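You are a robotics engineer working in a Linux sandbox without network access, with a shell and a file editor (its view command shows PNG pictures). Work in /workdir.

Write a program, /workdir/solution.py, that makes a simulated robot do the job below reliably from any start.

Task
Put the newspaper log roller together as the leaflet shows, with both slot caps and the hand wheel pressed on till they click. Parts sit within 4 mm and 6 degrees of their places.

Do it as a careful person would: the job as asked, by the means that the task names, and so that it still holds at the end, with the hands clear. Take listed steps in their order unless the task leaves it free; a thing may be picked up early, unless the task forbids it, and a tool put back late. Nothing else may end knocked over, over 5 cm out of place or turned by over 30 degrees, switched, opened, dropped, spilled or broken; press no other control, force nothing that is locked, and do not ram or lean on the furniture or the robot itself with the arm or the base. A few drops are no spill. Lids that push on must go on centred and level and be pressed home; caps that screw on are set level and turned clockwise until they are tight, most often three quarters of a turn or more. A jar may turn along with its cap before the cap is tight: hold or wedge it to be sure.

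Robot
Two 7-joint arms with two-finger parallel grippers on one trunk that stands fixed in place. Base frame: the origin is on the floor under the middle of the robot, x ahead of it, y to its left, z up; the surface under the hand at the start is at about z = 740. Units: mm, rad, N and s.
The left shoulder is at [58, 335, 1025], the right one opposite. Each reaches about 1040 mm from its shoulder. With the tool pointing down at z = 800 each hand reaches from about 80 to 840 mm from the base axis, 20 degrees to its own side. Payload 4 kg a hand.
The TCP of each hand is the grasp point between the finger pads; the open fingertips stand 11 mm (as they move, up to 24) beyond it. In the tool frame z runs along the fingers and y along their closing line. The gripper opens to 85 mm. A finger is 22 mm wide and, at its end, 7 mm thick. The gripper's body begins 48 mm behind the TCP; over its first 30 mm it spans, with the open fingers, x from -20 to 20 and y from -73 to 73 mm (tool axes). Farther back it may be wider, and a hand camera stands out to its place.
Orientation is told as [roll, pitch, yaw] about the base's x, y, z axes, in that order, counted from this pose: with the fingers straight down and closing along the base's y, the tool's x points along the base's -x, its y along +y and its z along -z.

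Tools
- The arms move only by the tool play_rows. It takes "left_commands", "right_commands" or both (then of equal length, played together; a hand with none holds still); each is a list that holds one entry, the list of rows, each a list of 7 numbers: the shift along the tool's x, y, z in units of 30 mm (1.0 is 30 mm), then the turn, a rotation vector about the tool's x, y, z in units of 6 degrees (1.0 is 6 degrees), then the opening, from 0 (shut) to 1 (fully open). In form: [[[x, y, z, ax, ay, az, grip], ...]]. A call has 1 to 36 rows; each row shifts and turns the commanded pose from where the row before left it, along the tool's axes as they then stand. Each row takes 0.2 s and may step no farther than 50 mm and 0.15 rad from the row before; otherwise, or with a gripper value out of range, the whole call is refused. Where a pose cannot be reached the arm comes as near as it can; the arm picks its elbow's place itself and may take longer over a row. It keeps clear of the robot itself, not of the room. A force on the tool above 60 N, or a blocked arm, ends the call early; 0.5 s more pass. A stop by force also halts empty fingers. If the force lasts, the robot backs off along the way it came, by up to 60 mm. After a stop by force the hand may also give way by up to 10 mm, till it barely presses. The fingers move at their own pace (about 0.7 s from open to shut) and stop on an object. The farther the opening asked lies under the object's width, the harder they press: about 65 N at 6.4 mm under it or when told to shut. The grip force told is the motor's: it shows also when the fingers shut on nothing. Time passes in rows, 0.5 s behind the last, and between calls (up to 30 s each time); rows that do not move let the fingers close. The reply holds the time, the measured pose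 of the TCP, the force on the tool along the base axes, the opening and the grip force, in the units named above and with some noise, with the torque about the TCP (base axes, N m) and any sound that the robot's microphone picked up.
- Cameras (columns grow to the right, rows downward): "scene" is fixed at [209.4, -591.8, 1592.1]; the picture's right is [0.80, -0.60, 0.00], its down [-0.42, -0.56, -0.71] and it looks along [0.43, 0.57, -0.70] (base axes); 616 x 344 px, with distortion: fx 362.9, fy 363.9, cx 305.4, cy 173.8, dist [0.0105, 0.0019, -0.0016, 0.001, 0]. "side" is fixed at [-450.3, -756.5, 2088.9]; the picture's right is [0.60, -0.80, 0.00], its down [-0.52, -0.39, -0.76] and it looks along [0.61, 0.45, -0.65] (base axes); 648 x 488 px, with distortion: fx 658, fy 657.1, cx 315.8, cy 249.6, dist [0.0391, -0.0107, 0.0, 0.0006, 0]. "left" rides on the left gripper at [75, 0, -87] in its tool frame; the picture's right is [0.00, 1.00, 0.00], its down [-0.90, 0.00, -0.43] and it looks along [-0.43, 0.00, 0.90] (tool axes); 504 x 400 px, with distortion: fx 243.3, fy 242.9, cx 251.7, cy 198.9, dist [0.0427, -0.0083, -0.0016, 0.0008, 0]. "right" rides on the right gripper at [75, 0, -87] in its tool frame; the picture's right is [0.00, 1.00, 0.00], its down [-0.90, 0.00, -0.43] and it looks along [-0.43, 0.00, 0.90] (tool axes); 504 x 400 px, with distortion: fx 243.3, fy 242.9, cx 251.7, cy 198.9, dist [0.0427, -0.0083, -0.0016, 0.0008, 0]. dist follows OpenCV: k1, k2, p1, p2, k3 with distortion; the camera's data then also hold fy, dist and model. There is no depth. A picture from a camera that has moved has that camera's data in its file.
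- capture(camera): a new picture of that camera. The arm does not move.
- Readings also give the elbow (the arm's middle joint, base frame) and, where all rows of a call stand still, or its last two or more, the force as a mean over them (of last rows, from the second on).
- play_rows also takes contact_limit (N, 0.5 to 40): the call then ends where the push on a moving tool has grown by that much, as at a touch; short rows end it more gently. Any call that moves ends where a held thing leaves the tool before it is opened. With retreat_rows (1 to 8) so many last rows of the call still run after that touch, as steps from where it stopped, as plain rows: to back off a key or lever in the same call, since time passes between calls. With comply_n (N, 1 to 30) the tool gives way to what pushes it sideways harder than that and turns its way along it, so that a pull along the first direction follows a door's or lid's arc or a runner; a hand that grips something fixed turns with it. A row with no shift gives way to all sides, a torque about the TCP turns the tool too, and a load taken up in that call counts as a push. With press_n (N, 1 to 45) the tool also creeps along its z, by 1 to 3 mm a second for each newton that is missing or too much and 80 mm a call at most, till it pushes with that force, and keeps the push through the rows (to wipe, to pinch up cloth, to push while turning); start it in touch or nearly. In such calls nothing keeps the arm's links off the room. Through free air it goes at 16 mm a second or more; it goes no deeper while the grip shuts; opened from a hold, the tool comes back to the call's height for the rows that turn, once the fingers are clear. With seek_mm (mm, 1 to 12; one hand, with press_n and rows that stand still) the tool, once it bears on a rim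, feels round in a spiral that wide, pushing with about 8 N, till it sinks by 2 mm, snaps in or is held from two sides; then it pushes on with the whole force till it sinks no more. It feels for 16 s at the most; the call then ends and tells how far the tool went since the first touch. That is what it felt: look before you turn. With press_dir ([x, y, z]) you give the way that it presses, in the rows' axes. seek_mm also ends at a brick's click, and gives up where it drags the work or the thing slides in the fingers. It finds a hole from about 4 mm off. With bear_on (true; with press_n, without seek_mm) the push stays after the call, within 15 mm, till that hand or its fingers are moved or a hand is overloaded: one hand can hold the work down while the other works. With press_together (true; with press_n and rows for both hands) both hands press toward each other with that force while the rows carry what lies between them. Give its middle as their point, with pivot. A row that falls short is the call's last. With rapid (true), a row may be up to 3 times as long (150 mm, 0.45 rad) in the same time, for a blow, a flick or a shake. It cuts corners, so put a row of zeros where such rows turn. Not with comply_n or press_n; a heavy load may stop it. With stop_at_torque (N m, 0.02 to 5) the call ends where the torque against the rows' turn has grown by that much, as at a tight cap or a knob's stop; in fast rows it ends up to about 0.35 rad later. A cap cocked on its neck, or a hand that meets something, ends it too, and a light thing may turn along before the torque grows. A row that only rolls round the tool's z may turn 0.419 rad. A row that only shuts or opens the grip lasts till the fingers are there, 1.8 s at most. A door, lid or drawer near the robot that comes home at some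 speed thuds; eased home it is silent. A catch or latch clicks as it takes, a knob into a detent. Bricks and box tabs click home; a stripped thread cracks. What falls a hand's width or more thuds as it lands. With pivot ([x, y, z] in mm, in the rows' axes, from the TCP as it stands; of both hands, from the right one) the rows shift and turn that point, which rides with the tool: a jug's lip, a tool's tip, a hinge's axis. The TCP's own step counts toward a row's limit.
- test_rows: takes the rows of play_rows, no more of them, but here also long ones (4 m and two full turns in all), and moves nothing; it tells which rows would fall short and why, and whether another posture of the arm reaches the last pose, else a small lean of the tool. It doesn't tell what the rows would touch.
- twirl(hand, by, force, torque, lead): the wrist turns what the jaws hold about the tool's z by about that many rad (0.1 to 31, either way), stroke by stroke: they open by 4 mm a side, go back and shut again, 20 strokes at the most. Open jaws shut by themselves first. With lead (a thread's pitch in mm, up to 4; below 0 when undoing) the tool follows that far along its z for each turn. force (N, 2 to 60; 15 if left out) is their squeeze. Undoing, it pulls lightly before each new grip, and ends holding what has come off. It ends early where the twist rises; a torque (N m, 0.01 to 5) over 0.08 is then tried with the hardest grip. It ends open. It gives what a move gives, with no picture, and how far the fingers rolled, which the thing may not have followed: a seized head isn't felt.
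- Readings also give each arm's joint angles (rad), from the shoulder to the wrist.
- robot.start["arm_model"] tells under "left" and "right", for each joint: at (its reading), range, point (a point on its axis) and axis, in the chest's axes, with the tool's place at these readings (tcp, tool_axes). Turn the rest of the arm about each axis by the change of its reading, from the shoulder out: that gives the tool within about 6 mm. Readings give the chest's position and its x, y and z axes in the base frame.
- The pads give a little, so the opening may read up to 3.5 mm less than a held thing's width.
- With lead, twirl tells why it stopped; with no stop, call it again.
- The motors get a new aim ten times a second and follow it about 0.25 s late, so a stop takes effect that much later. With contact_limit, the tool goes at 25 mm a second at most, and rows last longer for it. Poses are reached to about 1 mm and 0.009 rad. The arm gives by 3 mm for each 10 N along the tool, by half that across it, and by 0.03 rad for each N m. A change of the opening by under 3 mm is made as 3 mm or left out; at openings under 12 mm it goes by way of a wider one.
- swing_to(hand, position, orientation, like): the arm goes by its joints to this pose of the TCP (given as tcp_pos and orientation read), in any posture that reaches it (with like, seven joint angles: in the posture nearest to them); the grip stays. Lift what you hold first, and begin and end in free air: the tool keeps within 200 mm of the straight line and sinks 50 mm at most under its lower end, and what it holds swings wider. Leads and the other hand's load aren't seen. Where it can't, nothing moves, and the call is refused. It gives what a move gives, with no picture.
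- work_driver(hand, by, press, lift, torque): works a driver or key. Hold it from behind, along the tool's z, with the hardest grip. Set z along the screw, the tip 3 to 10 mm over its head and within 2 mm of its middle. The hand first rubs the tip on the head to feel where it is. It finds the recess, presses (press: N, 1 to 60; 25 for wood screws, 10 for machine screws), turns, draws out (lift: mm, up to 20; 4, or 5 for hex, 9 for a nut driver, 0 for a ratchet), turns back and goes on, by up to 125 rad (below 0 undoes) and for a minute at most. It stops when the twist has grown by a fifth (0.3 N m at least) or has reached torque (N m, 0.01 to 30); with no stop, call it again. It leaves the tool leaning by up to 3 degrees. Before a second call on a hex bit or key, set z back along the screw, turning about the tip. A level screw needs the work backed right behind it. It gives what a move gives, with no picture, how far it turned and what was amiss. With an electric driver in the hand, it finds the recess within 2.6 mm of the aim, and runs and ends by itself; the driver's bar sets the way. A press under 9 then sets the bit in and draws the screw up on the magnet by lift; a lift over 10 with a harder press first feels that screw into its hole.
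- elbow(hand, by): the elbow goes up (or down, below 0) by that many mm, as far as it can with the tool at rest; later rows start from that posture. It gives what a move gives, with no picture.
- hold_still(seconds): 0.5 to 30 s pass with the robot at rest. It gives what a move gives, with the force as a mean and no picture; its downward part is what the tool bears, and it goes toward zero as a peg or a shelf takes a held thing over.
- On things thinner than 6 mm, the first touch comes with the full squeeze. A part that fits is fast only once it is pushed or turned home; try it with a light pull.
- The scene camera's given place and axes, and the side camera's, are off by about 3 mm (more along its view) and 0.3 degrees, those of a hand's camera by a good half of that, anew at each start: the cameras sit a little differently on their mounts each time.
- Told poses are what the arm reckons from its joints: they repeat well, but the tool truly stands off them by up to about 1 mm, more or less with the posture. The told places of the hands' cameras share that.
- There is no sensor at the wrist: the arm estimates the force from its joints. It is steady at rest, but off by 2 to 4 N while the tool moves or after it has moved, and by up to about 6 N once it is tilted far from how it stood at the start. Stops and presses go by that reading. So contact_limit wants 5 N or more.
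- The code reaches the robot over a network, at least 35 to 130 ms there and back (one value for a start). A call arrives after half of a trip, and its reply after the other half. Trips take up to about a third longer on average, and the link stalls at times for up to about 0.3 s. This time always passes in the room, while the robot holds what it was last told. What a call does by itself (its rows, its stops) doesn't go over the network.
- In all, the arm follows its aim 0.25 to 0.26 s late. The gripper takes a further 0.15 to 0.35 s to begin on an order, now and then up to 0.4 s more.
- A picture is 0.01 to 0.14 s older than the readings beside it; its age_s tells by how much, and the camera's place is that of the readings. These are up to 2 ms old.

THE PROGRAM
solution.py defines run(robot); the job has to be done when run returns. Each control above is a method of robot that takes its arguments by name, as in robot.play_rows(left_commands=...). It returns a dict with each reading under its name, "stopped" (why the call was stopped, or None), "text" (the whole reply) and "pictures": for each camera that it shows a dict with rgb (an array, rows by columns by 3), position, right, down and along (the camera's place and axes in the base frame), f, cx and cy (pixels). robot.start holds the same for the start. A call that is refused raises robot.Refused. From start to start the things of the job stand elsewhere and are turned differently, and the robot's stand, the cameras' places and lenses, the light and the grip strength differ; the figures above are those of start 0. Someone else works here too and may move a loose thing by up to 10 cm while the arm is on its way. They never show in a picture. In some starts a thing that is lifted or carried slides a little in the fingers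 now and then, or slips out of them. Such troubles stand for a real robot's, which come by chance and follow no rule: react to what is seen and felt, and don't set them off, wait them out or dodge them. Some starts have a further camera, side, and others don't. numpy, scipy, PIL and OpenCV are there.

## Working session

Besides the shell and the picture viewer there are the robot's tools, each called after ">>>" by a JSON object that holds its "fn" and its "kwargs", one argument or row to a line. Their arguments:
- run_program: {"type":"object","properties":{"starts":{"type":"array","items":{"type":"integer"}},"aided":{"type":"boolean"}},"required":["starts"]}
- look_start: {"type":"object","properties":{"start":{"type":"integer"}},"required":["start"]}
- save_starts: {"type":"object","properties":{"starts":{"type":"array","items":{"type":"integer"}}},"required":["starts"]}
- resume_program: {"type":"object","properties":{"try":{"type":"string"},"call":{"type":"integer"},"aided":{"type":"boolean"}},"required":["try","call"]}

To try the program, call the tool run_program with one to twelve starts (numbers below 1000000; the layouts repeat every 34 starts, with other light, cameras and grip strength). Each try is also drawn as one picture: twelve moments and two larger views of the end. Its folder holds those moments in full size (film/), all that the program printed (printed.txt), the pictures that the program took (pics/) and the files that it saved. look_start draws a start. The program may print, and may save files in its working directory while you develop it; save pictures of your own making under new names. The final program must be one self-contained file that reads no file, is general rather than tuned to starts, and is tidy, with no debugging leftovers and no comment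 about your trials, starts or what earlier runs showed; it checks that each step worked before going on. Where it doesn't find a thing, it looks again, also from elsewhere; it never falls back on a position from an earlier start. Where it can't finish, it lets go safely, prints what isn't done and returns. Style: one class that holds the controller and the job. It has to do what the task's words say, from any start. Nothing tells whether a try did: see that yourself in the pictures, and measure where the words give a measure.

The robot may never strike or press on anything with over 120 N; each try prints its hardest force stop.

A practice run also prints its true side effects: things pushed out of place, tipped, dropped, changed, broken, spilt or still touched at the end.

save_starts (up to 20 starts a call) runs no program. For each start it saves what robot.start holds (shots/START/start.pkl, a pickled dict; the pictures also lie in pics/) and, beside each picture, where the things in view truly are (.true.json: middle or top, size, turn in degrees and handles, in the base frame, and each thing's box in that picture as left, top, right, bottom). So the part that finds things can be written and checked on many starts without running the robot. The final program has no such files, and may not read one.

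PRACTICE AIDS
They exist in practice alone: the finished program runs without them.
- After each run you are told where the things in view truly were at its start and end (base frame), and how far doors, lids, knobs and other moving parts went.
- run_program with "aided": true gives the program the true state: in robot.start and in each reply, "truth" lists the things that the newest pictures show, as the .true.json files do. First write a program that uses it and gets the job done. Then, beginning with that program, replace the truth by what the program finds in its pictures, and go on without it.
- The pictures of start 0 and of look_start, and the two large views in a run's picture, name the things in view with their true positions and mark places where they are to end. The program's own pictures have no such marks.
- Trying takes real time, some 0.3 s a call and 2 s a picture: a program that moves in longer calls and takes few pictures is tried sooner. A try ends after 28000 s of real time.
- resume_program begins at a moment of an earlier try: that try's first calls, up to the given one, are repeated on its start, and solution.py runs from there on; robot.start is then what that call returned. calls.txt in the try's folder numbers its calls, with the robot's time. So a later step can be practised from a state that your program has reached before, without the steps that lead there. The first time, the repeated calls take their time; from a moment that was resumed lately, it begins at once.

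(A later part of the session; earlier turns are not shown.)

```bash
cd /workdir && cat src/a_geo.py src/b_parts.py
```

```text
"""Puts the newspaper log roller together as its leaflet shows.

Every thing is a few convex solids. The hand cameras find it by its colour and
outline and measure it by its edges. A grasp is chosen that suits both the
place where a part lies and the place where it belongs; over that place the
part is measured again in the fingers, and then it is lowered by feel.
Units are mm, rad and N; a pose is a 4 x 4 matrix in the robot's base frame.
"""
from functools import lru_cache
from itertools import product
from types import SimpleNamespace as Data

import cv2
import numpy as np
from numpy.linalg import inv, norm
from scipy.spatial import ConvexHull
from scipy.spatial.transform import Rotation

TABLE = 740.0
TABLE_AREA = ((250, 1000), (-720, 720))
UP = np.array([0.0, 0.0, 1.0])
HANDS = ('left', 'right')


# Poses and solids

def pose(shift=(0, 0, 0), turn=(0, 0, 0)):
    """The pose with this origin and this rotation vector."""
    T = np.eye(4)
    T[:3, :3] = cv2.Rodrigues(np.array(turn, float))[0]
    T[:3, 3] = shift
    return T


def turned(axis, degrees):
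    return pose(turn=np.eye(3)[axis] * np.radians(degrees))


def shifted(T, shift):
    return pose(shift) @ T


def carry(T, points):
    return np.asarray(points, float) @ T[:3, :3].T + T[:3, 3]


def turn_of(T):
    return Rotation.from_matrix(T[:3, :3]).as_rotvec()


def apart(A, B):
    """The distance and the angle in degrees between two poses."""
    return norm(A[:3, 3] - B[:3, 3]), np.degrees(norm(turn_of(inv(A) @ B)))


def box(xs, ys, zs):
    return np.array(list(product(xs, ys, zs)), float)


def rod(axis, centre, radius, ends, sides=24):
    angles = np.arange(sides) * 2 * np.pi / sides
    radius /= np.sqrt(np.cos(np.pi / sides))
    ring = centre + radius * np.c_[np.cos(angles), np.sin(angles)]
    return np.vstack([np.insert(ring, axis, end, axis=1) for end in ends])


def rim(outer, inner, zs, y=0):
    """Four walls round a rectangle, given by its outer and inner half sizes."""
    return ([box((-outer[0], outer[0]), (y + s * inner[1], y + s * outer[1]), zs) for s in (1, -1)]
            + [box((s * inner[0], s * outer[0]), (y - inner[1], y + inner[1]), zs) for s in (1, -1)])


def faces(solid):
    planes = ConvexHull(solid).equations
    return planes[np.unique(planes.round(5), axis=0, return_index=True)[1]]


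def edge_samples(solid, step):
    """Rows of: a point on an edge, the edge's direction, both faces' normals, a weight."""
    hull = ConvexHull(solid)
    rows = []
    for face, neighbours in enumerate(hull.neighbors):
        for k, other in enumerate(neighbours):
            first, second = hull.equations[face, :3], hull.equations[other, :3]
            if other > face and first @ second < 0.99999:
                a, b = solid[np.delete(hull.simplices[face], k)]
                length = norm(b - a)
                count = max(1, int(length / step))
                rows += [[*(a + (i + 0.5) / count * (b - a)), *((b - a) / length), *first, *second,
                          min(1, length / step)] for i in range(count)]
    return np.array(rows)


def shape(body, trim=(), holes=(), step=3.0):
    """A model from the solids that have the thing's colour, its other solids and its holes."""
    solids = [*body, *trim]
    planes = [faces(solid) for solid in solids]
    rows = [edge_samples(hole, step) for hole in holes]
    for solid, own in zip(solids, planes):
        edges = edge_samples(solid, step)
        for other in planes:
            if other is not own:
                edges = edges[(edges[:, :3] @ other[:, :3].T + other[:, 3]).max(1) > 0.01]
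        rows.append(edges)
    rows = np.vstack(rows)
    corners = np.vstack(body)
    low, high = corners.min(0), corners.max(0)
    inside = np.random.default_rng(0).uniform(low, high, (6000, 3))
    inside = inside[gap(stack(planes[:len(body)]), inside) < -0.5][:150]
    return Data(body=body, solids=solids, planes=planes, walls=stack(planes), core=inside,
                points=rows[:, :3], along=rows[:, 3:6], normals=(rows[:, 6:9], rows[:, 9:12]),
                weight=rows[:, 12], smooth=(rows[:, 6:9] * rows[:, 9:12]).sum(1) > 0.85,
                centre=(low + high) / 2, radius=norm(np.vstack(solids) - (low + high) / 2, axis=1).max())


def stack(planes):
    """The face planes of several convex solids, made ready for gap() and hidden()."""
    return Data(planes=np.vstack(planes), starts=np.cumsum([0] + [len(p) for p in planes[:-1]]))


def walls_of(things):
    """The faces of these things, in the base frame."""
    return stack([planes @ back for thing in things for back in [inv(thing.T)] for planes in thing.shape.planes])


def gap(walls, points):
    """How far each point is at least from the solids; below zero inside one."""
    heights = points @ walls.planes[:, :3].T + walls.planes[:, 3]
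    return np.maximum.reduceat(heights, walls.starts, axis=1).min(1)


def hidden(walls, points, eye, grow):
    """Which points the solids, grown by so much, hide from the eye."""
    near = points @ walls.planes[:, :3].T + walls.planes[:, 3] - grow
    far = walls.planes[:, :3] @ eye + walls.planes[:, 3] - grow
    crossing = near / np.where(near == far, 1, near - far)
    enters = np.where(near > 0, np.where(far > 0, 2, crossing), 0)
    leaves = np.where((near <= 0) & (far > 0), crossing, 1)
    return (np.maximum.reduceat(enters, walls.starts, axis=1)
            < np.minimum.reduceat(leaves, walls.starts, axis=1)).any(1)


# The things of the job, each in the axes that it has on the finished machine:
# x away from the robot, y along the shafts to the left, z up.

def cheek_solids():
    def prong(*levels):
        return np.vstack([box((s * inner, s * outer), (-6, 6), (z,)) for inner, outer, z in levels])
    solids = [box((-35, 35), (-6, 6), (-60, -4))]
    for s in (1, -1):
        solids += [prong((6.3, 35, -4), (6.3, 19.7, 25)), prong((6.3, 19.7, 25), (6.3, 19.7, 57), (7.7, 19.7, 60))]
    return solids


def base_shape():
    trim = rim((32, 95), (29, 92), (18, 23))
    for s in (1, -1):
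        trim += rim((39.3, 10.3), (35.5, 6.5), (18, 38), s * 112)
        trim += [rod(2, (-60, s * 70), 8, (18, 62)), rod(2, (-60, s * 70), 4, (62, 78))]
        trim += [rod(2, (x, s * 138), 7, (18, 19), 16) for x in (-72.5, 57.5)]
    return shape([box((-85, 70), (-150, 150), (0, 18))], trim, step=4)


def leaflet_shape():
    """The leaflet's stand, known by the two large pictures at the foot of its sheet."""
    sheet = pose((-96.5, 0, 0)) @ turned(1, -63)
    pictures = ([(16, -32), (16, -163), (86, -163), (86, -32)],
                [(48, 151), (16, 79), (39, 51), (71, 69), (95, 125)])
    body = [carry(sheet, [(*corner, z) for corner in outline for z in (0, -1.5)]) for outline in pictures]
    stand = np.vstack([box((-95.5, 96.5), (-210, 210), (0,)), box((39,), (-210, 210), (264,))])
    return shape(body, [stand], step=8)


def lie(height, turn=np.eye(4), rest=None):
    """A way to lie: the height of the thing's middle, its attitude, and the rest under it."""
    return Data(T=pose((0, 0, height)) @ turn, rest=rest and shape(rest, step=20))


def grip(axis, width, points, bites, squeeze=85):
    """A way to hold: the closing axis, where the pads meet it, and how far the tips go past."""
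    return Data(axis=axis, width=width, points=points, bites=bites, shut=max(width - squeeze, 0))


def trough_shape():
    def outline(x, y, z):
        return np.vstack([box((-x, x), (2.5 - y, y - 2.5), (z,)), box((2.5 - x, x - 2.5), (-y, y), (z,))])
    return shape([np.vstack([outline(26.6, 89.6, -14), outline(27.1, 90.1, 14)])], holes=[box((-25, 25), (-88, 88), (-14, 14.1))])


def shaft_rest(top):
    return [box((-26, 26), (-80, 80), (0, 8))] + [box((-21, 21), (s * 66, s * 80), (8, top)) for s in (1, -1)]


SAME = np.eye(4)
HALF_TURN = [SAME, turned(2, 180)]
ROUND = [turned(1, 15 * k) for k in range(24)]
ON_SIDE, ON_FACE, ON_BACK, UPSIDE_DOWN = turned(1, 90), turned(0, -90), turned(0, 90), turned(1, 180)

BASE = Data(name='base', colour='wood', shape=base_shape(), lies=[lie(0)], twins=[SAME])
LEAFLET = Data(name='leaflet', colour='print', shape=leaflet_shape(), lies=[lie(0)], twins=[SAME])
TROUGH = Data(
    name='water trough', colour='blue', twins=HALF_TURN,
    shape=trough_shape(),
    lies=[lie(14), lie(14, UPSIDE_DOWN), lie(27.5, ON_SIDE)],
    grips=[grip(0, 55, [(0, y, 5) for y in (0, -12, 12, -35, 35)], (10, 5), squeeze=5)])
CHEEK = Data(
    name='side cheek', colour='green', twins=HALF_TURN, shape=shape(cheek_solids()),
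    lies=[lie(68, rest=[box((-45, 45), (-22, 22), (0, 8)), box((-42, 42), (-13, 13), (8, 26))]),
          lie(60), lie(6, ON_BACK), lie(35, ON_SIDE)],
    grips=[grip(1, 12, [(0, 0, 45)], (14, 7)), grip(0, 40, [(0, 0, 45)], (14, 7, 2))])
SPINDLE = Data(
    name='winding spindle', colour='steel', twins=ROUND,
    shape=shape([rod(1, (0, 0), 11, (-104.4, 104.4)), rod(1, (0, 0), 6, (104.4, 121)),
                 rod(1, (0, 0), 6, (-148.5, -104.4))], [rod(1, (0, 0), 9, (-134.7, -131.4))]),
    lies=[lie(19, rest=shaft_rest(19)), lie(11)],
    grips=[grip(0, 22, [(0, y, 0) for y in (0, -10, 10, -20, 20)], (7, 3))])
ROLLER = Data(
    name='pressure roller', colour='dark', twins=[a @ b for a in HALF_TURN for b in ROUND],
    shape=shape([rod(1, (0, 0), 16, (-104.4, 104.4))], [rod(1, (0, 0), 6, (s * 104.4, s * 121.8)) for s in (1, -1)]),
    lies=[lie(24, rest=shaft_rest(24)), lie(16)],
    grips=[grip(0, 32, [(0, y, 0) for y in (0, -10, 10, -20, 20)], (9, 4))])
CAP = Data(
    name='slot cap', colour='dark', twins=HALF_TURN, shape=shape([box((-23.4, 23.4), (-9.4, 9.4), (-8, 8))], step=2),
    lies=[lie(8), lie(9.5, ON_BACK), lie(23.5, ON_SIDE)],
    grips=[grip(1, 19, [(0, 0, 2)], (7, 3, 0, -2)), grip(0, 47, [(0, 0, 2)], (7, 3, 0, -2))])
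BOARD = Data(
    name='feed board', colour='wood', twins=[a @ b for a in HALF_TURN for b in (SAME, UPSIDE_DOWN)],
    shape=shape([box((-18, 18), (-95, 95), (-6, 6))], holes=[rod(2, (0, s * 70), 4.3, (-6.1, 6.1)) for s in (1, -1)]),
    lies=[lie(6), lie(18, ON_SIDE)],
    grips=[grip(0, 36, [(0, y, 2) for y in (0, -12, 12, -30, 30)], (3, 0))])
WHEEL = Data(
    name='hand wheel', colour='yellow', twins=ROUND,
    shape=shape([rod(1, (0, 0), 26, (-16, 1), 32), rod(1, (0, 0), 12, (1, 16))], holes=[rod(1, (0, 0), 7.5, (8, 16.1))]),
    lies=[lie(32, rest=[box((-35, 35), (-42, 28), (0, 8)), box((-25, 25), (-24, 8), (8, 18))]),
          lie(16, ON_BACK), lie(16, ON_FACE), lie(26)],
    grips=[grip(0, 52, [(0, -7.5, 0)], (10, 6))])


COLLAR = np.array([(x, y, 0) for x in (-7, 0, 7) for y in range(-137, -128)], float)


def leaflet_step(kind, place, depth, way=(0, 0, -1), click=False, let_go=0):
    """A part's place on the base, the way and depth it goes in, and how far short of it the fingers open."""
    return Data(kind=kind, T=pose(place), depth=depth, way=np.array(way, float), click=click, let_go=let_go)


STEPS = [leaflet_step(TROUGH, (0, 0, 32), 5),
         leaflet_step(CHEEK, (0, -112, 78), 20),
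         leaflet_step(CHEEK, (0, 112, 78), 20),
         leaflet_step(SPINDLE, (0, 0, 80), 69),
         leaflet_step(ROLLER, (0, 0, 107), 47),
         leaflet_step(CAP, (0, -112, 136), 10, click=True),
         leaflet_step(CAP, (0, 112, 136), 10, click=True),
         leaflet_step(BOARD, (-60, 0, 69), 15, let_go=7),
         leaflet_step(WHEEL, (0, -151, 80), 14, way=(0, 1, 0), click=True)]


def thing_at(kind, T, way=None, score=1):
    return Data(kind=kind, shape=kind.shape, T=T, way=way, score=score)


def rests_of(things):
    """The holders and rests that these things lie on."""
    return [Data(shape=thing.way.rest, T=thing.T @ inv(thing.way.T)) for thing in things if thing.way and thing.way.rest]


# The gripper, in the tool's axes

CAMERA = np.array([75.0, 0.0, -87.0])


def tip_reach(opening):
    """How far the fingertips stand beyond the TCP."""
    return 11 + 53.9 * (np.sqrt(1 - ((opening / 2 - 5.1) / 57) ** 2) - 0.755)


@lru_cache(None)
def gripper_shape(opening):
    """What the gripper hides from its own camera."""
    tip, half = tip_reach(opening), opening / 2
    solids = [np.vstack([box((-20, 20), (-20, 20), (-53,)), box((-38, 38), (-34, 34), (-70, -160))])]
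    for s in (1, -1):
        def slab(x, ys, zs):
            return box((-x, x), s * np.array(ys), zs)
        solids += [slab(11, (half, half + 6.5), (tip - 37.5, tip)),
                   np.vstack([slab(7, (half + 6, half + 11), (tip - 7,)), slab(13, (half + 2, half + 13), (tip - 40, tip - 50))]),
                   np.vstack([slab(13, (half + 2, half + 13), (tip - 50,)), slab(20, (5, 22), (-80,))]),
                   np.vstack([slab(13, (half + 10, half + 27), (tip - 45,)), slab(13, (half + 31.5,), (tip - 50,)),
                              slab(13, (25, 60 + opening / 7), (-62 - opening / 5, -90))])]
    return Data(solids=solids, planes=[faces(solid) for solid in solids])


@lru_cache(None)
def hand_points(opening):
    """Points all over the gripper, its camera and the wrist, to keep them clear of things."""
    housing = [box((-59, 105), (-20, 20), (-78, -118)), box((0, 75), (-47, 47), (-135, -160)),
               rod(2, (0, 0), 52, (-160, -360), 8)]
    return np.vstack([*(solids := gripper_shape(opening).solids + housing),
                      *(edge_samples(solid, 7 + 13 * (np.ptp(solid) > 200))[:, :3] for solid in solids)])


def pad_shape(opening):
    """The outline of the two finger pads, by which a hand camera is calibrated."""
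    tip, sides = tip_reach(opening), np.array([0.1, 7.2]) + opening / 2
    pads = shape([np.vstack([box((-11, 11), s * sides, (tip - 37.5, tip - 3.5)), box((-7.5, 7.5), s * sides, (tip,))])
                  for s in (1, -1)], step=1.5)
    pads.smooth[:] = True
    pads.weight *= pads.points[:, 2] > tip - 36
    return pads
```

```bash
cd /workdir && cat src/c_vision.py
```

```text
# Seeing

LIKELY, SURE = 0.3, 0.45


def colours_of(image):
    """The picture scaled to the table's white, and a mask for each colour of the things."""
    logs = np.log(image + 5)
    tint = logs[..., :2] - logs[..., 1:]
    light = image.mean(2)
    plain = (light > 0.7 * np.percentile(light, 90)) & (np.abs(tint[..., 0] - np.median(tint[light > np.percentile(light, 85)][:, 0])) < 0.05)
    image = image / np.median(image[plain], axis=0)
    logs = np.log(image + 0.02)
    red, yellow, light = logs[..., 0] - logs[..., 1], logs[..., 1] - logs[..., 2], image.mean(2)
    grey = (np.abs(red) < 0.09) & (np.abs(yellow) < 0.16)
    around = cv2.medianBlur(np.clip(150 * light, 0, 255).astype(np.uint8), 61) / 150
    return image * 200, dict(
        blue=(yellow < -0.14) & (red < -0.06),
        green=(red < -0.09) & (yellow > 0.08),
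        yellow=(yellow > 0.68) & (red > 0.05),
        wood=(red > 0.09) & (yellow > 0.2) & (yellow < 0.7),
        dark=(light < 0.5) & (np.abs(red) < 0.13) & (np.abs(yellow) < 0.2),
        brass=(red > 0.06) & (yellow > 0.2),
        steel=grey & (light > 0.3),
        shine=grey & (light > 0.3) & (np.abs(light - np.maximum(around, 0.8)) > 0.12),
        print=light < 0.6,
        white=grey & (light > 0.8))


def view_of(picture, hand, tool, opening, mount):
    """A hand camera's picture with all that is needed to measure in it."""
    T = np.eye(4)
    T[:3] = np.column_stack([picture[key] for key in ('right', 'down', 'along', 'position')])
    T[:3, :3] = Rotation.from_matrix(T[:3, :3]).as_matrix()
    image, colours = colours_of(cv2.GaussianBlur(picture['rgb'].astype(np.float32), (0, 0), 0.7))
    return Data(T=T @ mount, image=image, colours=colours, size=np.array(image.shape[1::-1]),
                focus=np.array([picture['f'], picture.get('fy', picture['f'])]),
                centre=np.array([picture['cx'], picture['cy']]), lens=picture.get('dist', np.zeros(5)),
                hand=hand, opening=opening, gripper=Data(shape=gripper_shape(round(opening)), T=tool))


def project(view, points):
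    local = (points - view.T[:3, 3]) @ view.T[:3, :3]
    x, y = np.clip(local[:, :2] / np.maximum(local[:, 2:], 1e-3), -1.6, 1.6).T
    k1, k2, p1, p2, k3 = view.lens
    r2 = x * x + y * y
    scale = 1 + r2 * (k1 + r2 * (k2 + r2 * k3))
    return np.c_[x * scale + 2 * p1 * x * y + p2 * (r2 + 2 * x * x),
                 y * scale + 2 * p2 * x * y + p1 * (r2 + 2 * y * y)] * view.focus + view.centre


def on_level(view, pixel, z):
    """Where the ray of this pixel meets the level z."""
    bent = (np.asarray(pixel) - view.centre) / view.focus
    ray = view.T[:3, :3] @ [*bent / (1 + view.lens[0] * bent @ bent), 1]
    return view.T[:3, 3] + ray * (z - view.T[2, 3]) / min(ray[2], -0.05)


def in_sight(view, points, others):
    """The indices of the points that lie in the picture, with none of these things before them."""
    pixels = project(view, points)
    index = np.flatnonzero(((pixels > 3) & (pixels < view.size - 4)).all(1))
    if not len(index):
        return index
    eye, middle = view.T[:3, 3], points[index].mean(0)
    spread, way = norm(points[index] - middle, axis=1).max(), middle - eye
    near = [view.gripper] if view.gripper else []
    for thing in others:
        offset = carry(thing.T, thing.shape.centre) - eye
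        if norm(offset - way * np.clip(offset @ way / (way @ way), 0, 1)) < spread + thing.shape.radius:
            near.append(thing)
    return index[~hidden(walls_of(near), points[index], eye, 0.8)] if near else index


def edges_in_sight(view, thing, others, outline_only=False):
    """The edge samples that the camera should see: points, directions and weights."""
    model = thing.shape
    eye = carry(inv(thing.T), view.T[:3, 3])
    first, second = (((eye - model.points) * normal).sum(1) > 0 for normal in model.normals)
    index = np.flatnonzero(np.where(model.smooth | outline_only, first ^ second, first | second))
    index = index[in_sight(view, carry(thing.T, model.points[index]), [t for t in others if t is not thing])]
    index = index[~hidden(model.walls, model.points[index], eye, -0.02)]
    return carry(thing.T, model.points[index]), model.along[index] @ thing.T[:3, :3].T, model.weight[index]


def find_edges(view, points, along, reach):
    """For each edge sample: its pixel and normal, the offset to the nearest clear edge, and its strength."""
    pixels = project(view, points)
    tangent = project(view, points + 0.2 * along) - pixels
    tangent /= norm(tangent, axis=1, keepdims=True) + 1e-9
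    normal = tangent[:, ::-1] * [1, -1]
    steps = np.arange(-reach - 1, reach + 1.01, 0.5)
    line = pixels[:, None] + steps[:, None] * normal[:, None]
    profile = sum(cv2.remap(view.image, (line + side * tangent[:, None]).astype(np.float32), None, cv2.INTER_LINEAR,
                            borderMode=cv2.BORDER_REPLICATE) for side in (-1.2, 0, 1.2)) / 3
    slope, steps = norm(profile[:, 2:] - profile[:, :-2], axis=2), steps[1:-1]
    peaks = (slope[:, 1:-1] >= slope[:, :-2]) & (slope[:, 1:-1] > slope[:, 2:])
    merit = peaks * np.minimum(slope[:, 1:-1], 25) * np.exp(-0.5 * (steps[1:-1] / (0.6 * reach)) ** 2)
    best, rows = merit.argmax(1) + 1, np.arange(len(points))
    before, top, after = (slope[rows, best + k] for k in (-1, 0, 1))
    offset = steps[best] + 0.25 * (before - after) / np.minimum(before - 2 * top + after, -1e-6)
    # Blur shifts an edge toward its darker side.
    ends = [profile[rows, np.clip(best + 1 + k, 0, len(steps) + 1)].mean(1) + 1 for k in (-4, 4)]
    offset += 0.3 * np.log(ends[1] / ends[0])
    found = merit.max(1) > 0
    return pixels, normal, offset * found, top * found


def freedom(members, frame, mm, degrees):
    """Lets these things or views move together, by about so much along and round a frame's axes.

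    Without a frame each moves in its own axes.
    """
    return Data(members=[(m, SAME if frame is None else inv(m.T) @ frame) for m in members],
                sigma=np.r_[np.broadcast_to(mm, 3), np.radians(np.broadcast_to(degrees, 3))] + 1e-6)


def lying(thing, height=0.0, tilt=0.0):
    """The freedom of a thing that lies on something level."""
    return freedom([thing], pose(thing.T[:3, 3]), (20, 20, height), (tilt, tilt, 15))


def fit(pairs, freedoms, others, doubt):
    """Moves things and views, off by up to doubt mm, till each pair of a view and a thing agrees in its edges."""
    sigma = np.concatenate([f.sigma for f in freedoms])
    moved = np.zeros(len(sigma))
    for span in np.geomspace(doubt, 0.7, 3 + int(2 * np.log(doubt))):
        matrix, vector = np.diag(1 / sigma ** 2), -moved / sigma ** 2
        for view, thing in pairs:
            points, along, weight = edges_in_sight(view, thing, others)
            if len(points) < 3:
                continue
            reach = max(1.5, span * view.focus[0] / norm(points.mean(0) - view.T[:3, 3]))
            pixels, normal, offset, strength = find_edges(view, points, along, reach)
            weight = weight * np.clip((strength - 2.5) / 10, 0, 1) / (1 + (offset / (0.3 * reach)) ** 2) ** 2
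            slope = np.column_stack([((project(view, points + step) - pixels) * normal).sum(1) / 0.01
                                     for step in 0.01 * np.eye(3)])
            rows = np.zeros((len(points), len(sigma)))
            for k, free in enumerate(freedoms):
                for member, local in free.members:
                    if member is thing or member is view:
                        frame = member.T @ local
                        effect = np.c_[slope @ frame[:3, :3], np.cross(points - frame[:3, 3], slope) @ frame[:3, :3]]
                        rows[:, 6 * k:6 * k + 6] += effect if member is thing else -effect
            matrix += rows.T @ (rows * weight[:, None])
            vector += rows.T @ (weight * offset)
        step = np.linalg.solve(matrix, vector)
        moved += step
        for free, change in zip(freedoms, step.reshape(-1, 6)):
            for member, local in free.members:
                member.T = member.T @ local @ pose(change[:3], change[3:]) @ inv(local)
    return moved.reshape(-1, 6)


def coloured(view, colour, points, others):
    """For those of the points that are in sight: whether the picture has this colour there."""
    columns, rows = project(view, points[in_sight(view, points, others)]).round().astype(int).T
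    return view.colours[colour][rows, columns]


def evidence(thing, views, others):
    """How much of the thing these views show, and the shares of its colour and outline found there."""
    others = [t for t in others if t is not thing]
    colour, collar, outline, found = [], [], np.zeros(3), np.zeros(3)
    for view in views:
        shown = coloured(view, thing.kind.colour, carry(thing.T, thing.shape.core), others)
        if len(shown) < 5:
            continue
        colour += list(shown)
        if thing.kind is SPINDLE and len(shown := coloured(view, 'brass', carry(thing.T, COLLAR), others)):
            collar.append(shown.any())
        points, along, weight = edges_in_sight(view, thing, others, outline_only=True)
        if len(points):
            _, _, offset, strength = find_edges(view, points, along, 2.5)
            direction = np.abs(along @ thing.T[:3, :3]).argmax(1)
            outline += np.bincount(direction, weight, 3)
            found += np.bincount(direction, weight * np.clip((strength - 2.5) / 4, 0, 1)
                                 * np.clip(2 - np.abs(offset), 0, 1), 3)
    share = sum(colour) / max(len(colour), 1) * (0.5 + 0.5 * np.mean(collar) if collar else 1)
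    edges = (found / np.sqrt(outline + 1)).sum() / max((outline / np.sqrt(outline + 1)).sum(), 1)
    return Data(seen=len(colour) / len(thing.shape.core), colour=share, edges=edges, score=share * edges)


def silhouette(view, solids, T, origin=(0, 0), size=None):
    canvas = np.zeros(tuple(view.size if size is None else size)[::-1], np.uint8)
    for solid in solids:
        corners = ((project(view, carry(T, solid)) - origin) * 16).astype(np.int32)
        cv2.fillConvexPoly(canvas, cv2.convexHull(corners), 1, cv2.LINE_8, 4)
    return canvas


def colour_map(view, colour, others):
    """+1 where the picture has this colour, -1 where not, and 0 where a known thing is."""
    known = silhouette(view, view.gripper.shape.solids, view.gripper.T)
    for thing in others:
        known |= silhouette(view, thing.shape.solids, thing.T)
    return (2 * view.colours[colour].astype(np.float32) - 1) * (cv2.dilate(known, np.ones((5, 5))) == 0)


def template(view, model, T):
    """Weights that add up to 1 on a colour map that shows the model alone, and their top left pixel."""
    pixels = project(view, carry(T, np.vstack(model.body)))
    origin = np.floor(pixels.min(0)).astype(int) - 5
    inside = silhouette(view, model.body, T, origin, np.ceil(pixels.max(0)).astype(int) + 6 - origin)
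    border = cv2.dilate(inside, np.ones((9, 9), np.uint8)) - inside
    return (0.65 * inside / max(inside.sum(), 1) - 0.35 * border / max(border.sum(), 1)).astype(np.float32), origin


def guesses(kind, view, others):
    """Rough poses in which a thing of this kind would explain a patch of its colour."""
    signs = colour_map(view, 'shine' if kind is SPINDLE else kind.colour, others)
    white = cv2.findNonZero(cv2.erode(view.colours['white'].astype(np.uint8), np.ones((7, 7))))
    if white is not None:
        signs = np.minimum(signs, cv2.fillConvexPoly(np.zeros_like(signs), cv2.convexHull(white), 1))
    patches = cv2.morphologyEx((signs > 0).astype(np.uint8), cv2.MORPH_OPEN, np.ones((3, 3)))
    _, _, stats, middles = cv2.connectedComponentsWithStats(cv2.dilate(patches, np.ones((3, 3))))
    margin = 400
    signs = np.pad(signs, margin)
    extent = np.ptp(np.vstack(kind.shape.body), axis=0)
    step = np.clip(30 * np.sort(extent)[1] / extent.max(), 4, 12)
    both_ways = any(apart(twin, HALF_TURN[1])[1] < 1 for twin in kind.twins)
    result = []
    for (left, top, width, height, area), middle in zip(stats[1:], middles[1:]):
        for way in kind.lies:
            spot = on_level(view, middle, TABLE + carry(way.T, kind.shape.centre)[2])
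            if not all(low < c < high for c, (low, high) in zip(spot, TABLE_AREA)):
                continue
            for yaw in np.arange(0, 180 if both_ways and way.T[2, 2] else 360, step):
                T = turned(2, yaw) @ way.T
                T[:3, 3] = spot - T[:3, :3] @ kind.shape.centre
                weights, origin = template(view, kind.shape, T)
                if area < 0.15 * (weights > 0).sum() or max(weights.shape) > margin:
                    break
                slack = np.minimum(np.abs([width, height] - np.array(weights.shape[::-1])) // 2 + 12, 100)
                x, y = np.maximum(origin - slack + margin, 0)
                window = signs[y:y + weights.shape[0] + 2 * slack[1], x:x + weights.shape[1] + 2 * slack[0]]
                _, score, _, at = cv2.minMaxLoc(cv2.matchTemplate(window, weights, cv2.TM_CCORR))
                if score > 0.3:
                    pixel = project(view, spot[None])[0] + np.add(at, (x, y)) - margin - origin
                    T[:3, 3] += on_level(view, pixel, spot[2]) - spot
                    result.append(thing_at(kind, T, way, score))
    return result


def mismatch(kind, A, B):
    """The distance and the least angle between two poses of a thing, counting its look-alike attitudes."""
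    relative = A[:3, :3].T @ B[:3, :3]
    best = max(np.trace(relative @ twin[:3, :3]) for twin in kind.twins)
    return norm(A[:3, 3] - B[:3, 3]), np.degrees(np.arccos(np.clip((best - 1) / 2, -1, 1)))


def best_of(rough, views, others, tries=12):
    """Fits the most likely of these rough poses and returns the one with the best evidence, or None."""
    tried, best = [], None
    for guess in sorted(rough, key=lambda g: -g.score):
        kind = guess.kind
        if any(way is guess.way and np.less(mismatch(kind, T, guess.T), (7, 10)).all() for way, T in tried):
            continue
        tried.append((guess.way, guess.T))
        fit([(view, guess) for view in views], [lying(guess)], others + rests_of([guess]), 10)
        guess.proof = proof = evidence(guess, views, others + rests_of([guess]))
        guess.score = proof.score * proof.seen / (proof.seen + 0.2) * (1 if guess.way is kind.lies[0] else 0.85)
        if best is None or guess.score > best.score:
            best = guess
        if len(tried) == tries or best.score > 0.78:
            break
    return best


def find(kind, views, others, hints=()):
    """A thing of this kind that these views show besides the known ones, or None."""
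    best = best_of(hints, views, others)
    if best is None or best.score < 0.7:
        rough = sorted((g for view in views for g in guesses(kind, view, others)), key=lambda g: -g.score)[:150]
        for guess in rough:
            core = carry(guess.T, kind.shape.core[:40])
            shown = np.concatenate([coloured(view, kind.colour, core, others) for view in views])
            guess.score *= (shown.sum() / (len(shown) + 1)) ** 2 * (1 if guess.way is kind.lies[0] else 0.8)
        best = max(filter(None, (best, best_of(rough, views, others))), key=lambda g: g.score, default=None)
    return best if best is not None and best.score > LIKELY else None


def overlap(view, thing, others):
    """The share of the thing's outline that has its colour just inside and another just outside."""
    points, along, weight = edges_in_sight(view, thing, others, outline_only=True)
    if not len(points):
        return 0
    pixels, normal, _, _ = find_edges(view, points, along, 1.5)
    body = silhouette(view, thing.shape.body, thing.T)
    sides = [tuple(np.clip(pixels + side * normal, 0, view.size - 1).round().astype(int).T[::-1]) for side in (2, -2)]
    change = [np.subtract(*(mask[side].astype(int) for side in sides)) for mask in (body, view.colours[thing.kind.colour])]
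    direction = np.abs(along @ thing.T[:3, :3]).argmax(1)
    found, outline = (np.bincount(direction, weight * share, 3) for share in (change[0] * change[1], np.abs(change[0])))
    return (found / np.sqrt(outline + 1)).sum() / max((outline / np.sqrt(outline + 1)).sum(), 1)


def in_fingers(view, held, others):
    """Where a held part is: it may have slid down between the pads since it was gripped."""
    tool, options = view.gripper.T, []
    for gripped, slide in product(held.gripped, (0, 4, 8, 12)):
        part = thing_at(held.kind, shifted(tool @ gripped, -UP * slide))
        fit([(view, part)], [freedom([part], tool, (1.5, 0.3, 1.5), 0.3)], others, 3)
        part.score = evidence(part, [view], others).score
        options.append((part.score + overlap(view, part, others) - 0.015 * apart(part.T, tool @ gripped)[0], part))
    return max(options, key=lambda option: option[0])[1]


def calibrate(views, base):
    """Corrects these views for how each hand's camera sits on its mount, and returns the corrections."""
    own = {hand: [view for view in views if view.hand == hand] for hand in HANDS}
    bare = {hand: [Data(**{**vars(view), 'gripper': None}) for view in own[hand]] for hand in HANDS}
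    told = {hand: bare[hand][0].T for hand in HANDS}
    pairs = [(view, base) for view in views]
    pads = [(copy, Data(shape=pad_shape(view.opening), T=view.gripper.T))
            for hand in HANDS for view, copy in zip(own[hand], bare[hand])]
    for stage, doubt in ((pairs, 8), (pairs + pads, 5)):
        freedoms = [freedom(own[hand] + bare[hand], None, (1, 1, 2), 0.17) for hand in HANDS]
        freedoms += [lying(base)] + [freedom([view], None, 0.4, 0.03) for view in views]
        fit(stage, freedoms, [], doubt)
    return {hand: inv(told[hand]) @ bare[hand][0].T for hand in HANDS}
```

```bash
cd /workdir && cat src/d_reach.py
```

```text
# Reaching and holding

DOWN = np.diag([-1.0, 1.0, -1.0, 1.0])
UPPER_ARM, FOREARM, WRIST = 420.7, 314.4, 309.5
OPEN = 85


def hand_pose(x, y, z, yaw, lean_x=0, lean_y=0):
    """The tool's pose: fingers down, turned by yaw, then leaned about the base's x and y."""
    return pose((x, y, z), (lean_x, lean_y, 0)) @ pose(turn=(0, 0, yaw)) @ DOWN


def arm_state(shoulder, tools):
    """For tool poses: the way from shoulder to wrist, the yaw that suits the wrist best, and the twist from it."""
    arm = tools[..., :3, 3] - WRIST * tools[..., :3, 2] - shoulder
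    easy = np.arctan2(arm[..., 1], arm[..., 0]) + np.pi
    yaw = np.arctan2(-tools[..., 1, 0] - tools[..., 0, 1], tools[..., 1, 1] - tools[..., 0, 0])
    return arm, easy, (yaw - easy + np.pi) % (2 * np.pi) - np.pi


def stance(shoulder, T):
    """The arguments of hand_pose() for this pose, with the yaw that the wrist can reach."""
    _, easy, twist = arm_state(shoulder, T)
    lean = np.cross(T[:3, 2], UP)
    lean *= np.arctan2(norm(lean), -T[2, 2]) / (norm(lean) + 1e-12)
    return np.r_[T[:3, 3], easy + twist, lean[:2]]


def strain(shoulder, tools, most_twist=2.6):
    """How awkward these tool poses are for the arm; infinite where it cannot take them."""
    arm, _, twist = arm_state(shoulder, tools)
    stretch, level = norm(arm, axis=-1), norm(arm[..., :2], axis=-1)
    slope = np.arctan2(arm[..., 2], level) - np.arccos(np.clip(
        (FOREARM ** 2 + stretch ** 2 - UPPER_ARM ** 2) / (2 * FOREARM * stretch), -1, 1))
    bend = np.arccos(np.clip(np.cos(slope) * (arm[..., :2] * tools[..., :2, 2]).sum(-1) / level
                             + np.sin(slope) * tools[..., 2, 2], -1, 1))
    lean = np.arccos(np.clip(-tools[..., 2, 2], -1, 1))
    possible = (stretch > 290) & (stretch < 726) & (np.abs(twist) < most_twist) & (bend > 0.25) & (bend < 1.97) & (lean < 1.15)
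    return np.where(possible, (lean / 0.45) ** 2 + (twist / 2.2) ** 4 + np.maximum(stretch - 690, 0) / 50, np.inf)


def within_reach(shoulder, T):
    """This pose, leaned outward as far as the arm needs it."""
    axis = np.cross(T[:3, 3] - shoulder, UP)
    for lean in np.arange(0, 1.1, 0.04):
        leaned = pose(T[:3, 3], lean * axis / norm(axis)) @ shifted(T, -T[:3, 3])
        if np.isfinite(strain(shoulder, leaned, np.pi)):
            return leaned
    raise RuntimeError(f'{T[:3, 3].round()} is out of reach')


def path(shoulder, poses, step, turn=0.14):
    """The poses, at most so far apart, on the way from the first of these through all others."""
    stances = [stance(shoulder, T) for T in poses]
    for a, b in zip(stances, stances[1:]):
        count = int(max(norm((b - a)[:3]) / step, (abs(b[3] - a[3]) + norm((b - a)[4:])) / turn)) + 1
        yield from (hand_pose(*(a + (b - a) * k / count)) for k in range(1, count + 1))


def clearance(points, tools, things):
    """How near these points of the hand come to the things and the table, in any of these tool poses."""
    least = np.inf
    for tool in tools:
        placed = carry(tool, points)
        least = min(least, placed[:, 2].min() - TABLE)
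        for thing in things:
            local = carry(inv(thing.T), placed)
            near = norm(local - thing.shape.centre, axis=1) < thing.shape.radius + 30
            if near.any():
                least = min(least, gap(thing.shape.walls, local[near]).min())
    return least


def grasps(kind):
    """The ways to hold a part so that the camera sees its end: the tool's pose in its axes, and a cost."""
    for hold in kind.grips:
        across, other = np.eye(3)[hold.axis], np.eye(3)[1 - hold.axis]
        for point, (rank, bite), side, angle in product(hold.points, enumerate(hold.bites), (1, -1), range(0, 360, 6)):
            z = turned(hold.axis, angle)[:3, :3] @ -UP
            T = pose(point + z * (bite - tip_reach(hold.width)))
            T[:3, :3] = np.column_stack([np.cross(side * across, z), side * across, z])
            corners = carry(inv(T), kind.shape.body[0]) - CAMERA
            if (corners[:, 0] < 0.16 * corners[:, 2]).all():
                skews = [pose(point, other * np.radians(skew)) @ pose(np.negative(point)) for skew in SKEWS]
                yield Data(T=T, hold=hold, skews=np.array(skews), cost=rank + abs(point[1]) / 30 + (hold is not kind.grips[0]))


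SKEWS = np.array([0, 4, -4, 8, -8, 12, -12, 16, -16])


def plans(shoulders, part, goal, approach):
    """The grasps with which an arm reaches the part, its goal, and the goal shifted by the approach.

    A part on the bare table may be taken with the pads a little askew; it rights itself between them.
    """
    twins, count = np.array(part.kind.twins), 1 if rests_of([part]) else len(SKEWS)
    lift = np.array([SAME, pose(UP * 25)])[:, None]
    for grasp, hand in product(grasps(part.kind), HANDS):
        places = goal @ twins @ grasp.T
        ends = strain(shoulders[hand], np.array([places, shifted(places, approach)])).max(0)
        if np.isinf(ends.min()):
            continue
        takes = (twins[:, None] @ grasp.skews[:count] @ grasp.T).reshape(-1, 4, 4)
        starts = strain(shoulders[hand], lift @ part.T @ takes).max(0) + np.tile((SKEWS[:count] / 5) ** 2, len(twins))
        for i, k in product(np.argsort(starts)[:4], np.argsort(ends)[:4]):
            if np.isfinite(cost := starts[i] + ends[k] + grasp.cost):
                yield Data(hand=hand, part=part, hold=grasp.hold, grasp=grasp.T, take=takes[i], twin=twins[k], cost=cost)
```

```bash
cd /workdir && cat src/e_job.py; cat dev/tail.py dev/hook.py
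```

```text
# The controller and the job

# Where each hand's camera looks over the table: its place, its yaw and its outward tilt in degrees.
SURVEY = dict(right=[(600, -280, 1150, 180, 12), (770, -300, 1150, 180, 15), (690, -60, 1180, 180, 40),
                     (650, 0, 1150, 180, 12), (650, -20, 1040, 250, 12)],
              left=[(560, 430, 1150, 180, 12), (770, 430, 1150, 180, 18), (740, 170, 1150, 180, 28),
                    (570, 110, 1150, 180, 12), (650, 100, 1040, 110, 12)])
PARKED = dict(left=hand_pose(330, 480, 1060, 3.5), right=hand_pose(330, -480, 1060, 2.8))


class Assembler:
    """Drives the two arms, keeps a model of the table, and works through the leaflet."""

    def __init__(self, robot):
        self.robot, self.state = robot, robot.start
        self.shoulders = {hand: np.array([58, side * 335, 1025.0]) for hand, side in zip(HANDS, (1, -1))}
        self.aims = {hand: self.tool(hand) for hand in HANDS}
        self.openings = dict.fromkeys(HANDS, OPEN)
        self.mounts = dict.fromkeys(HANDS, SAME)
        self.machine, self.scenery, self.loose = [], [], []
        self.hand = self.held = None

    # Moving

    def tool(self, hand=None):
        hand = hand or self.hand
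        T = pose(self.state[f'{hand}_tcp_pos'])
        T[:3, :3] = Rotation.from_euler('xyz', self.state[f'{hand}_orientation']).as_matrix()
        return T @ DOWN

    def reading(self, name):
        return self.state[f'{self.hand}_{name}']

    def play(self, changes, **options):
        """Plays these changes of the tool's pose as rows; returns why they were stopped, if they were."""
        rows = [[*(T[:3, 3] / 30).tolist(), *(turn_of(T) / np.radians(6)).tolist(), self.openings[self.hand] / OPEN]
                for T in changes]
        for first in range(0, len(rows), 36):
            self.state = self.robot.play_rows(**{f'{self.hand}_commands': [rows[first:first + 36]]}, **options)
            if self.state['stopped']:
                break
        return self.state['stopped']

    def move(self, *targets, step=40, **options):
        """Moves the tool through these poses; returns why it was stopped, if it was."""
        start = self.aims[self.hand]
        poses = [start, *path(self.shoulders[self.hand], [start, *targets], step)]
        stopped = self.play([inv(a) @ b for a, b in zip(poses, poses[1:])], **options)
        far = max(apart(start, T)[0] for T in targets) > 40
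        self.aims[self.hand] = self.tool() if stopped or far else targets[-1]
        return stopped

    def go(self, *targets, **options):
        """Moves through free air, and makes sure that the hand has arrived with its load."""
        stopped = self.move(*targets, **options)
        if self.held and not self.holding():
            raise RuntimeError(f'the {self.held.kind.name} has left the fingers')
        if stopped or apart(self.tool(), targets[-1])[0] > 20:
            raise RuntimeError(f'the {self.hand} hand did not arrive ({stopped})')

    def jaws(self, opening):
        self.openings[self.hand] = min(opening, OPEN)
        self.play([SAME, SAME])

    def holding(self):
        return abs(self.reading('grip_width') - self.held.hold.width) < 4 and self.reading('grip_force') > 8

    def things(self, but=None):
        return [t for t in self.machine + self.scenery + self.loose + rests_of(self.loose) if t is not but]

    def travel(self, target):
        """Goes up, over and down to this pose, as low as clears everything."""
        shoulder, start = self.shoulders[self.hand], self.aims[self.hand]
        points = hand_points(round(self.reading('grip_width')))
        if self.held:
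            points = np.vstack([points, carry(self.held.in_hand, self.held.shape.points[::3])])
        for height in range(int(min(start[2, 3], target[2, 3])), 1150, 20):
            over = [within_reach(shoulder, shifted(T, UP * max(height - T[2, 3], 0))) for T in (start, target)]
            if clearance(points, [over[0], *path(shoulder, over, 25)], self.things()) > 25:
                return self.go(*over, target)
        raise RuntimeError(f'there is no free way to {target[:3, 3].round()}')

    def unwind(self):
        """Turns both wrists away from the ends of their travel."""
        for self.hand, side in (('right', 1), ('left', -1)):
            self.play([pose(turn=UP * side * self.reading('joint angles')[6] / 16)] * 8)
            self.aims[self.hand] = self.tool()

    def use(self, hand):
        """Makes this hand the working one, after the other has gone out of the way."""
        if self.hand not in (None, hand):
            self.travel(PARKED[self.hand])
        self.hand = hand

    # Looking

    def look(self):
        picture = self.robot.capture(camera=self.hand)['pictures'][self.hand]
        return view_of(picture, self.hand, self.tool(), self.reading('grip_width'), self.mounts[self.hand])

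    def survey(self):
        """Pictures of the whole table, from both hands."""
        views = []
        for hand in ('right', 'left'):
            self.use(hand)
            for *place, yaw, tilt in SURVEY[hand]:
                T = turned(2, yaw) @ turned(1, tilt) @ DOWN
                self.go(shifted(T, place - carry(T, CAMERA)))
                views.append(self.look())
        return views

    def take_stock(self):
        """Finds the base, the leaflet's stand and the parts, and calibrates the cameras."""
        self.unwind()
        views = self.survey()
        base = find(BASE, views, [])
        if base is None:
            raise RuntimeError('the base is not to be seen')
        self.mounts = calibrate(views, base)
        self.machine = [base]
        self.scenery = list(filter(None, [find(LEAFLET, views, self.machine)]))
        self.find_parts(views)

    def find_parts(self, views):
        """Finds the parts that are not yet on the machine."""
        known, self.loose = self.loose, []
        kinds = [step.kind for step in STEPS[len(self.machine) - 1:]]
        for kind in sorted(kinds, key=[TROUGH, CHEEK, WHEEL, ROLLER, SPINDLE, BOARD, CAP].index):
            hints = [thing_at(kind, roller.T @ pose((x, 0, -5)) @ twin, kind.lies[0]) for roller in self.loose
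                     if kind is SPINDLE and roller.kind is ROLLER for x in (-56, 56) for twin in HALF_TURN]
            hints += [thing_at(kind, part.T, part.way) for part in known if part.kind is kind
                      and all(apart(part.T, other.T)[0] > 10 for other in self.loose)]
            self.loose += filter(None, [find(kind, views, self.things(), hints)])
        print('found', [(t.kind.name[-5:], t.T[:3, 3].round().tolist(), [w is t.way for w in t.kind.lies].index(True), round(float(t.score), 2)) for t in self.loose]) #dbg

    def remeasure(self, part, views):
        """Measures a loose part afresh; tells whether it lies about where it was."""
        others = [t for t in self.things(but=part) if not (t.shape is part.way.rest and apart(t.T, part.T)[0] < 80)]
        seen = find(part.kind, views, others, [thing_at(part.kind, part.T, part.way)])
        if seen is None:
            raise RuntimeError(f'the {part.kind.name} is no longer where it was')
        print('   seen', round(seen.score, 2), np.round(mismatch(part.kind, seen.T, part.T), 1), end='') #dbg
        same = seen.way is part.way and np.less(mismatch(part.kind, seen.T, part.T), 8).all()
        part.way, part.T = seen.way, min((seen.T @ twin for twin in part.kind.twins), key=lambda T: apart(T, part.T)[1])
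        return same

    def measure_load(self):
        """Measures the held part in the fingers; returns the base's pose as this picture shows it."""
        view, held, tool = self.look(), self.held, self.tool()
        seen = in_fingers(view, held, self.scenery + self.loose)
        held.in_hand = inv(tool) @ seen.T
        machine = [Data(**vars(thing)) for thing in self.machine]
        fit([(view, thing) for thing in machine], [freedom(machine, machine[0].T, (1.5, 1.5, 0.7), (0.1, 0.1, 0.4))],
            machine + [seen] + self.scenery + self.loose)
        slide = held.in_hand @ inv(held.gripped) #dbg
        print('\n   load', slide[:3, 3].round(1), np.degrees(turn_of(slide)).round(1), round(seen.proof.score, 2), 'drift', (machine[0].T - self.machine[0].T)[:3, 3].round(1), end='') #dbg
        return machine[0].T

    # Picking and placing

    def choose(self, step):
        """The easiest plan for this step in which the hand touches nothing else."""
        goal = self.machine[0].T @ step.T
        approach = -goal[:3, :3] @ step.way * (step.depth + 7)
        parts = [part for part in self.loose if part.kind is step.kind]
        options = [plan for part in parts for plan in plans(self.shoulders, part, goal, approach)]
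        things = self.things()
        for plan in sorted(options, key=lambda plan: plan.cost)[:1500]:
            width = plan.hold.width
            pick, place = plan.part.T @ plan.take, shifted(goal @ plan.twin @ plan.grasp, UP * step.let_go)
            rise = [UP * height for height in (0, 12, 30, 60)]
            if (clearance(hand_points(width + 5), [shifted(place, s) for s in rise + [approach]], things) > 1.5
                    and clearance(hand_points(width), [pick], [t for t in things if t is not plan.part]) > 2):
                for plan.opening in (width + 26, width + 18, width + 12):
                    if clearance(hand_points(plan.opening), [shifted(pick, s) for s in rise], things) > 2.5:
                        print('\n', round(self.state['t']), step.kind.name, plan.hand, round(plan.cost, 1), plan.hold.width, plan.opening, plan.grasp[:3, 3].round(0), plan.grasp[:3, 2].round(2)) #dbg
                        return plan
        raise RuntimeError(f'there is no way to bring the {step.kind.name} to its place')

    def pick(self, plan):
        """Takes the part up; returns False if it turns out to lie elsewhere."""
        part = plan.part
        self.use(plan.hand)
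        self.travel(within_reach(self.shoulders[self.hand], shifted(part.T @ plan.take, UP * 70)))
        self.jaws(plan.opening)
        views = [self.look()]
        if not self.remeasure(part, views):
            return False
        self.go(shifted(part.T @ plan.take, UP * 25), part.T @ plan.take, step=10, contact_limit=12)
        if not self.remeasure(part, views + [self.look()]):
            return False
        self.go(part.T @ plan.take, step=5)
        self.jaws(plan.hold.shut)
        self.look() #dbg
        self.loose = [thing for thing in self.loose if thing is not part]
        self.scenery += rests_of([part])
        self.held = Data(kind=part.kind, shape=part.shape, hold=plan.hold, gripped=inv(plan.grasp), in_hand=inv(plan.grasp))
        self.go(shifted(self.aims[self.hand], UP * 25), step=9)
        return True

    def line_up(self, plan, step):
        """Brings the held part before its place; returns the tool's pose with the part at home, and the way in."""
        base = self.machine[0].T
        way = base[:3, :3] @ step.way
        before = -way * (step.depth + 7)

        def home():
            return base @ step.T @ plan.twin @ inv(self.held.in_hand)

        self.travel(within_reach(self.shoulders[self.hand], shifted(home(), before + UP * 25)))
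        base = self.measure_load()
        self.go(shifted(home(), before), step=10)
        for _ in range(3):
            base = self.measure_load()
            off = apart(self.tool(), shifted(home(), before))
            self.go(shifted(home(), before), step=10)
            if np.less(off, (1.5, 1)).all():
                break
        return home(), way

    def insert(self, step, home, way):
        """Puts the held part in by feel; tells whether it went in."""
        def short():
            return (home - self.tool())[:3, 3] @ way - step.let_go

        stopped = self.move(shifted(home, way * (1.5 - step.let_go)), step=3, contact_limit=8)
        print('\n   inserted', bool(stopped), (self.tool() - home)[:3, 3].round(1), self.reading('wrist_force'), self.state.get('heard')) #dbg
        if short() > 2.5:
            touch = short()
            self.play([SAME, SAME], press_n=10, seek_mm=4, press_dir=(home[:3, :3].T @ way).tolist())
            print('   sought', (self.tool() - home)[:3, 3].round(1), self.reading('wrist_force'), self.state.get('heard'), (self.state['stopped'] or '')[:70]) #dbg
            self.aims[self.hand] = shifted(self.tool(), way * (0 if self.state['stopped'] else 5))
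        return short() < max(3, min(step.depth / 2, 5))

    def press_home(self, way):
        """Presses the held part on, a little harder each time; tells whether it clicked."""
        for force in (22, 31, 40):
            stopped = self.move(shifted(self.aims[self.hand], way * 52), step=1.5, contact_limit=force)
            print('   pressed', force, self.tool()[:3, 3].round(1), self.reading('wrist_force'), self.state.get('heard'), bool(stopped)) #dbg
            if self.state.get('heard'):
                return True
        return False

    def place(self, plan, step):
        for _ in range(3):
            home, way = self.line_up(plan, step)
            if self.insert(step, home, way):
                break
            self.go(shifted(self.tool(), -way * (step.depth + 7)), step=10)
        else:
            raise RuntimeError(f'the {step.kind.name} does not go in')
        if step.click:
            clicked = self.press_home(way)
            depth = (self.tool() - home)[:3, 3] @ way - (2.5 if step.kind is WHEEL else 0)
            self.go(shifted(home, way * depth), step=3)
            print('   eased', clicked, (self.tool() - home)[:3, 3].round(1), self.reading('wrist_force')) #dbg
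        self.look() #dbg
        self.release()
        self.look() #dbg
        self.machine.append(thing_at(step.kind, self.machine[0].T @ step.T))

    def release(self):
        """Opens the fingers a little, draws them off, and opens them wide."""
        shoulder = self.shoulders[self.hand]
        self.jaws(self.reading('grip_width') + 5)
        self.held = None
        self.go(within_reach(shoulder, shifted(self.aims[self.hand], UP * 25)), step=9)
        self.go(within_reach(shoulder, shifted(self.aims[self.hand], UP * 45)))
        self.jaws(OPEN)

    def fit_part(self, step):
        for _ in range(5):
            try:
                plan = self.choose(step)
                if self.pick(plan):
                    return self.place(plan, step)
            except RuntimeError as trouble:
                print(f'\n{trouble}', self.state['t'], self.state['stopped'], self.state.get('heard'))
                self.look() #dbg
                if self.held and self.holding():
                    raise
                self.release()
                self.find_parts(self.survey())
        raise RuntimeError(f'the {step.kind.name} could not be fitted')

    def run(self):
        self.take_stock()
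        for step in STEPS:
            self.fit_part(step)
        for x, y, yaw, tilt in ((-60, 0, 180, 20), (-20, -100, 180, 15), (-20, 100, 180, 15), (0, -150, 270, 5)): #dbg
            T = turned(2, yaw) @ turned(1, tilt) @ DOWN #dbg
            self.go(within_reach(self.shoulders[self.hand], shifted(T, self.machine[0].T[:3, 3] + (x, y, 310) - carry(T, CAMERA)))) #dbg
            self.look() #dbg
        self.travel(PARKED[self.hand])


def run(robot):
    Assembler(robot).run()


# ---- development recorder (not part of the final program)
import pickle as _pickle, time as _time, builtins as _b
_trace = open('trace.txt', 'w')
def print(*a, **k):
    _b.print(*a, **k, file=_trace, flush=True)
    if 'end' not in k and a and not str(a[0]).startswith(('\n ', '  ', 'found')): _b.print(*a)
class _Recorder:
    def __init__(s, robot):
        s._r = robot; s.start = robot.start; s.Refused = robot.Refused; s.log = [('start', {}, robot.start)]
    def __getattr__(s, name):
        def call(**kw):
            r = getattr(s._r, name)(**kw); s.log.append((name, kw, r)); return r
        return call

_snaps = []
_look = Assembler.look
def _light(t):
    if t is None: return None
    d = dict(T=getattr(t, 'T', None))
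    if hasattr(t, 'kind'): d.update(kind=t.kind.name, way=None if getattr(t, 'way', None) is None else [w is t.way for w in t.kind.lies].index(True))
    else: d.update(rest=[k.name for k in (CHEEK, SPINDLE, ROLLER, WHEEL) if k.lies[0].rest is t.shape][0])
    if hasattr(t, 'gripped'): d.update(gripped=t.gripped, in_hand=t.in_hand, hold=[g is t.hold for g in t.kind.grips].index(True))
    return d
def _hooked(self, *a, **k):
    import sys
    v = _look(self, *a, **k)
    _snaps.append(dict(call=len(self.robot.log) - 1, by=sys._getframe(1).f_code.co_name, hand=self.hand, mounts=dict(self.mounts), held=_light(self.held),
                       machine=[_light(t) for t in self.machine], scenery=[_light(t) for t in self.scenery], loose=[_light(t) for t in self.loose]))
    return v
Assembler.look = _hooked
_run = run
def run(robot):
    global _rec
    _rec = rec = _Recorder(robot); t0 = _time.process_time()
    try: _run(rec)
    finally:
        _pickle.dump(rec.log, open('log.pkl', 'wb')); _pickle.dump(_snaps, open('snap.pkl', 'wb')); print('cpu', round(_time.process_time() - t0, 1), 'calls', len(rec.log), 'pictures', sum(n == 'capture' for n, _, _ in rec.log))

_snaps = []
_look = Assembler.look
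def _light(t):
    if t is None: return None
    d = dict(T=getattr(t, 'T', None))
    if hasattr(t, 'kind'): d.update(kind=t.kind.name, way=None if getattr(t, 'way', None) is None else [w is t.way for w in t.kind.lies].index(True))
    else: d.update(rest=[k.name for k in (CHEEK, SPINDLE, ROLLER, WHEEL) if k.lies[0].rest is t.shape][0])
    if hasattr(t, 'gripped'): d.update(gripped=t.gripped, in_hand=t.in_hand, hold=[g is t.hold for g in t.kind.grips].index(True))
    return d
def _hooked(self, *a, **k):
    import sys
    v = _look(self, *a, **k)
    _snaps.append(dict(call=len(self.robot.log) - 1, by=sys._getframe(1).f_code.co_name, hand=self.hand, mounts=dict(self.mounts), held=_light(self.held),
                       machine=[_light(t) for t in self.machine], scenery=[_light(t) for t in self.scenery], loose=[_light(t) for t in self.loose]))
    return v
Assembler.look = _hooked
```

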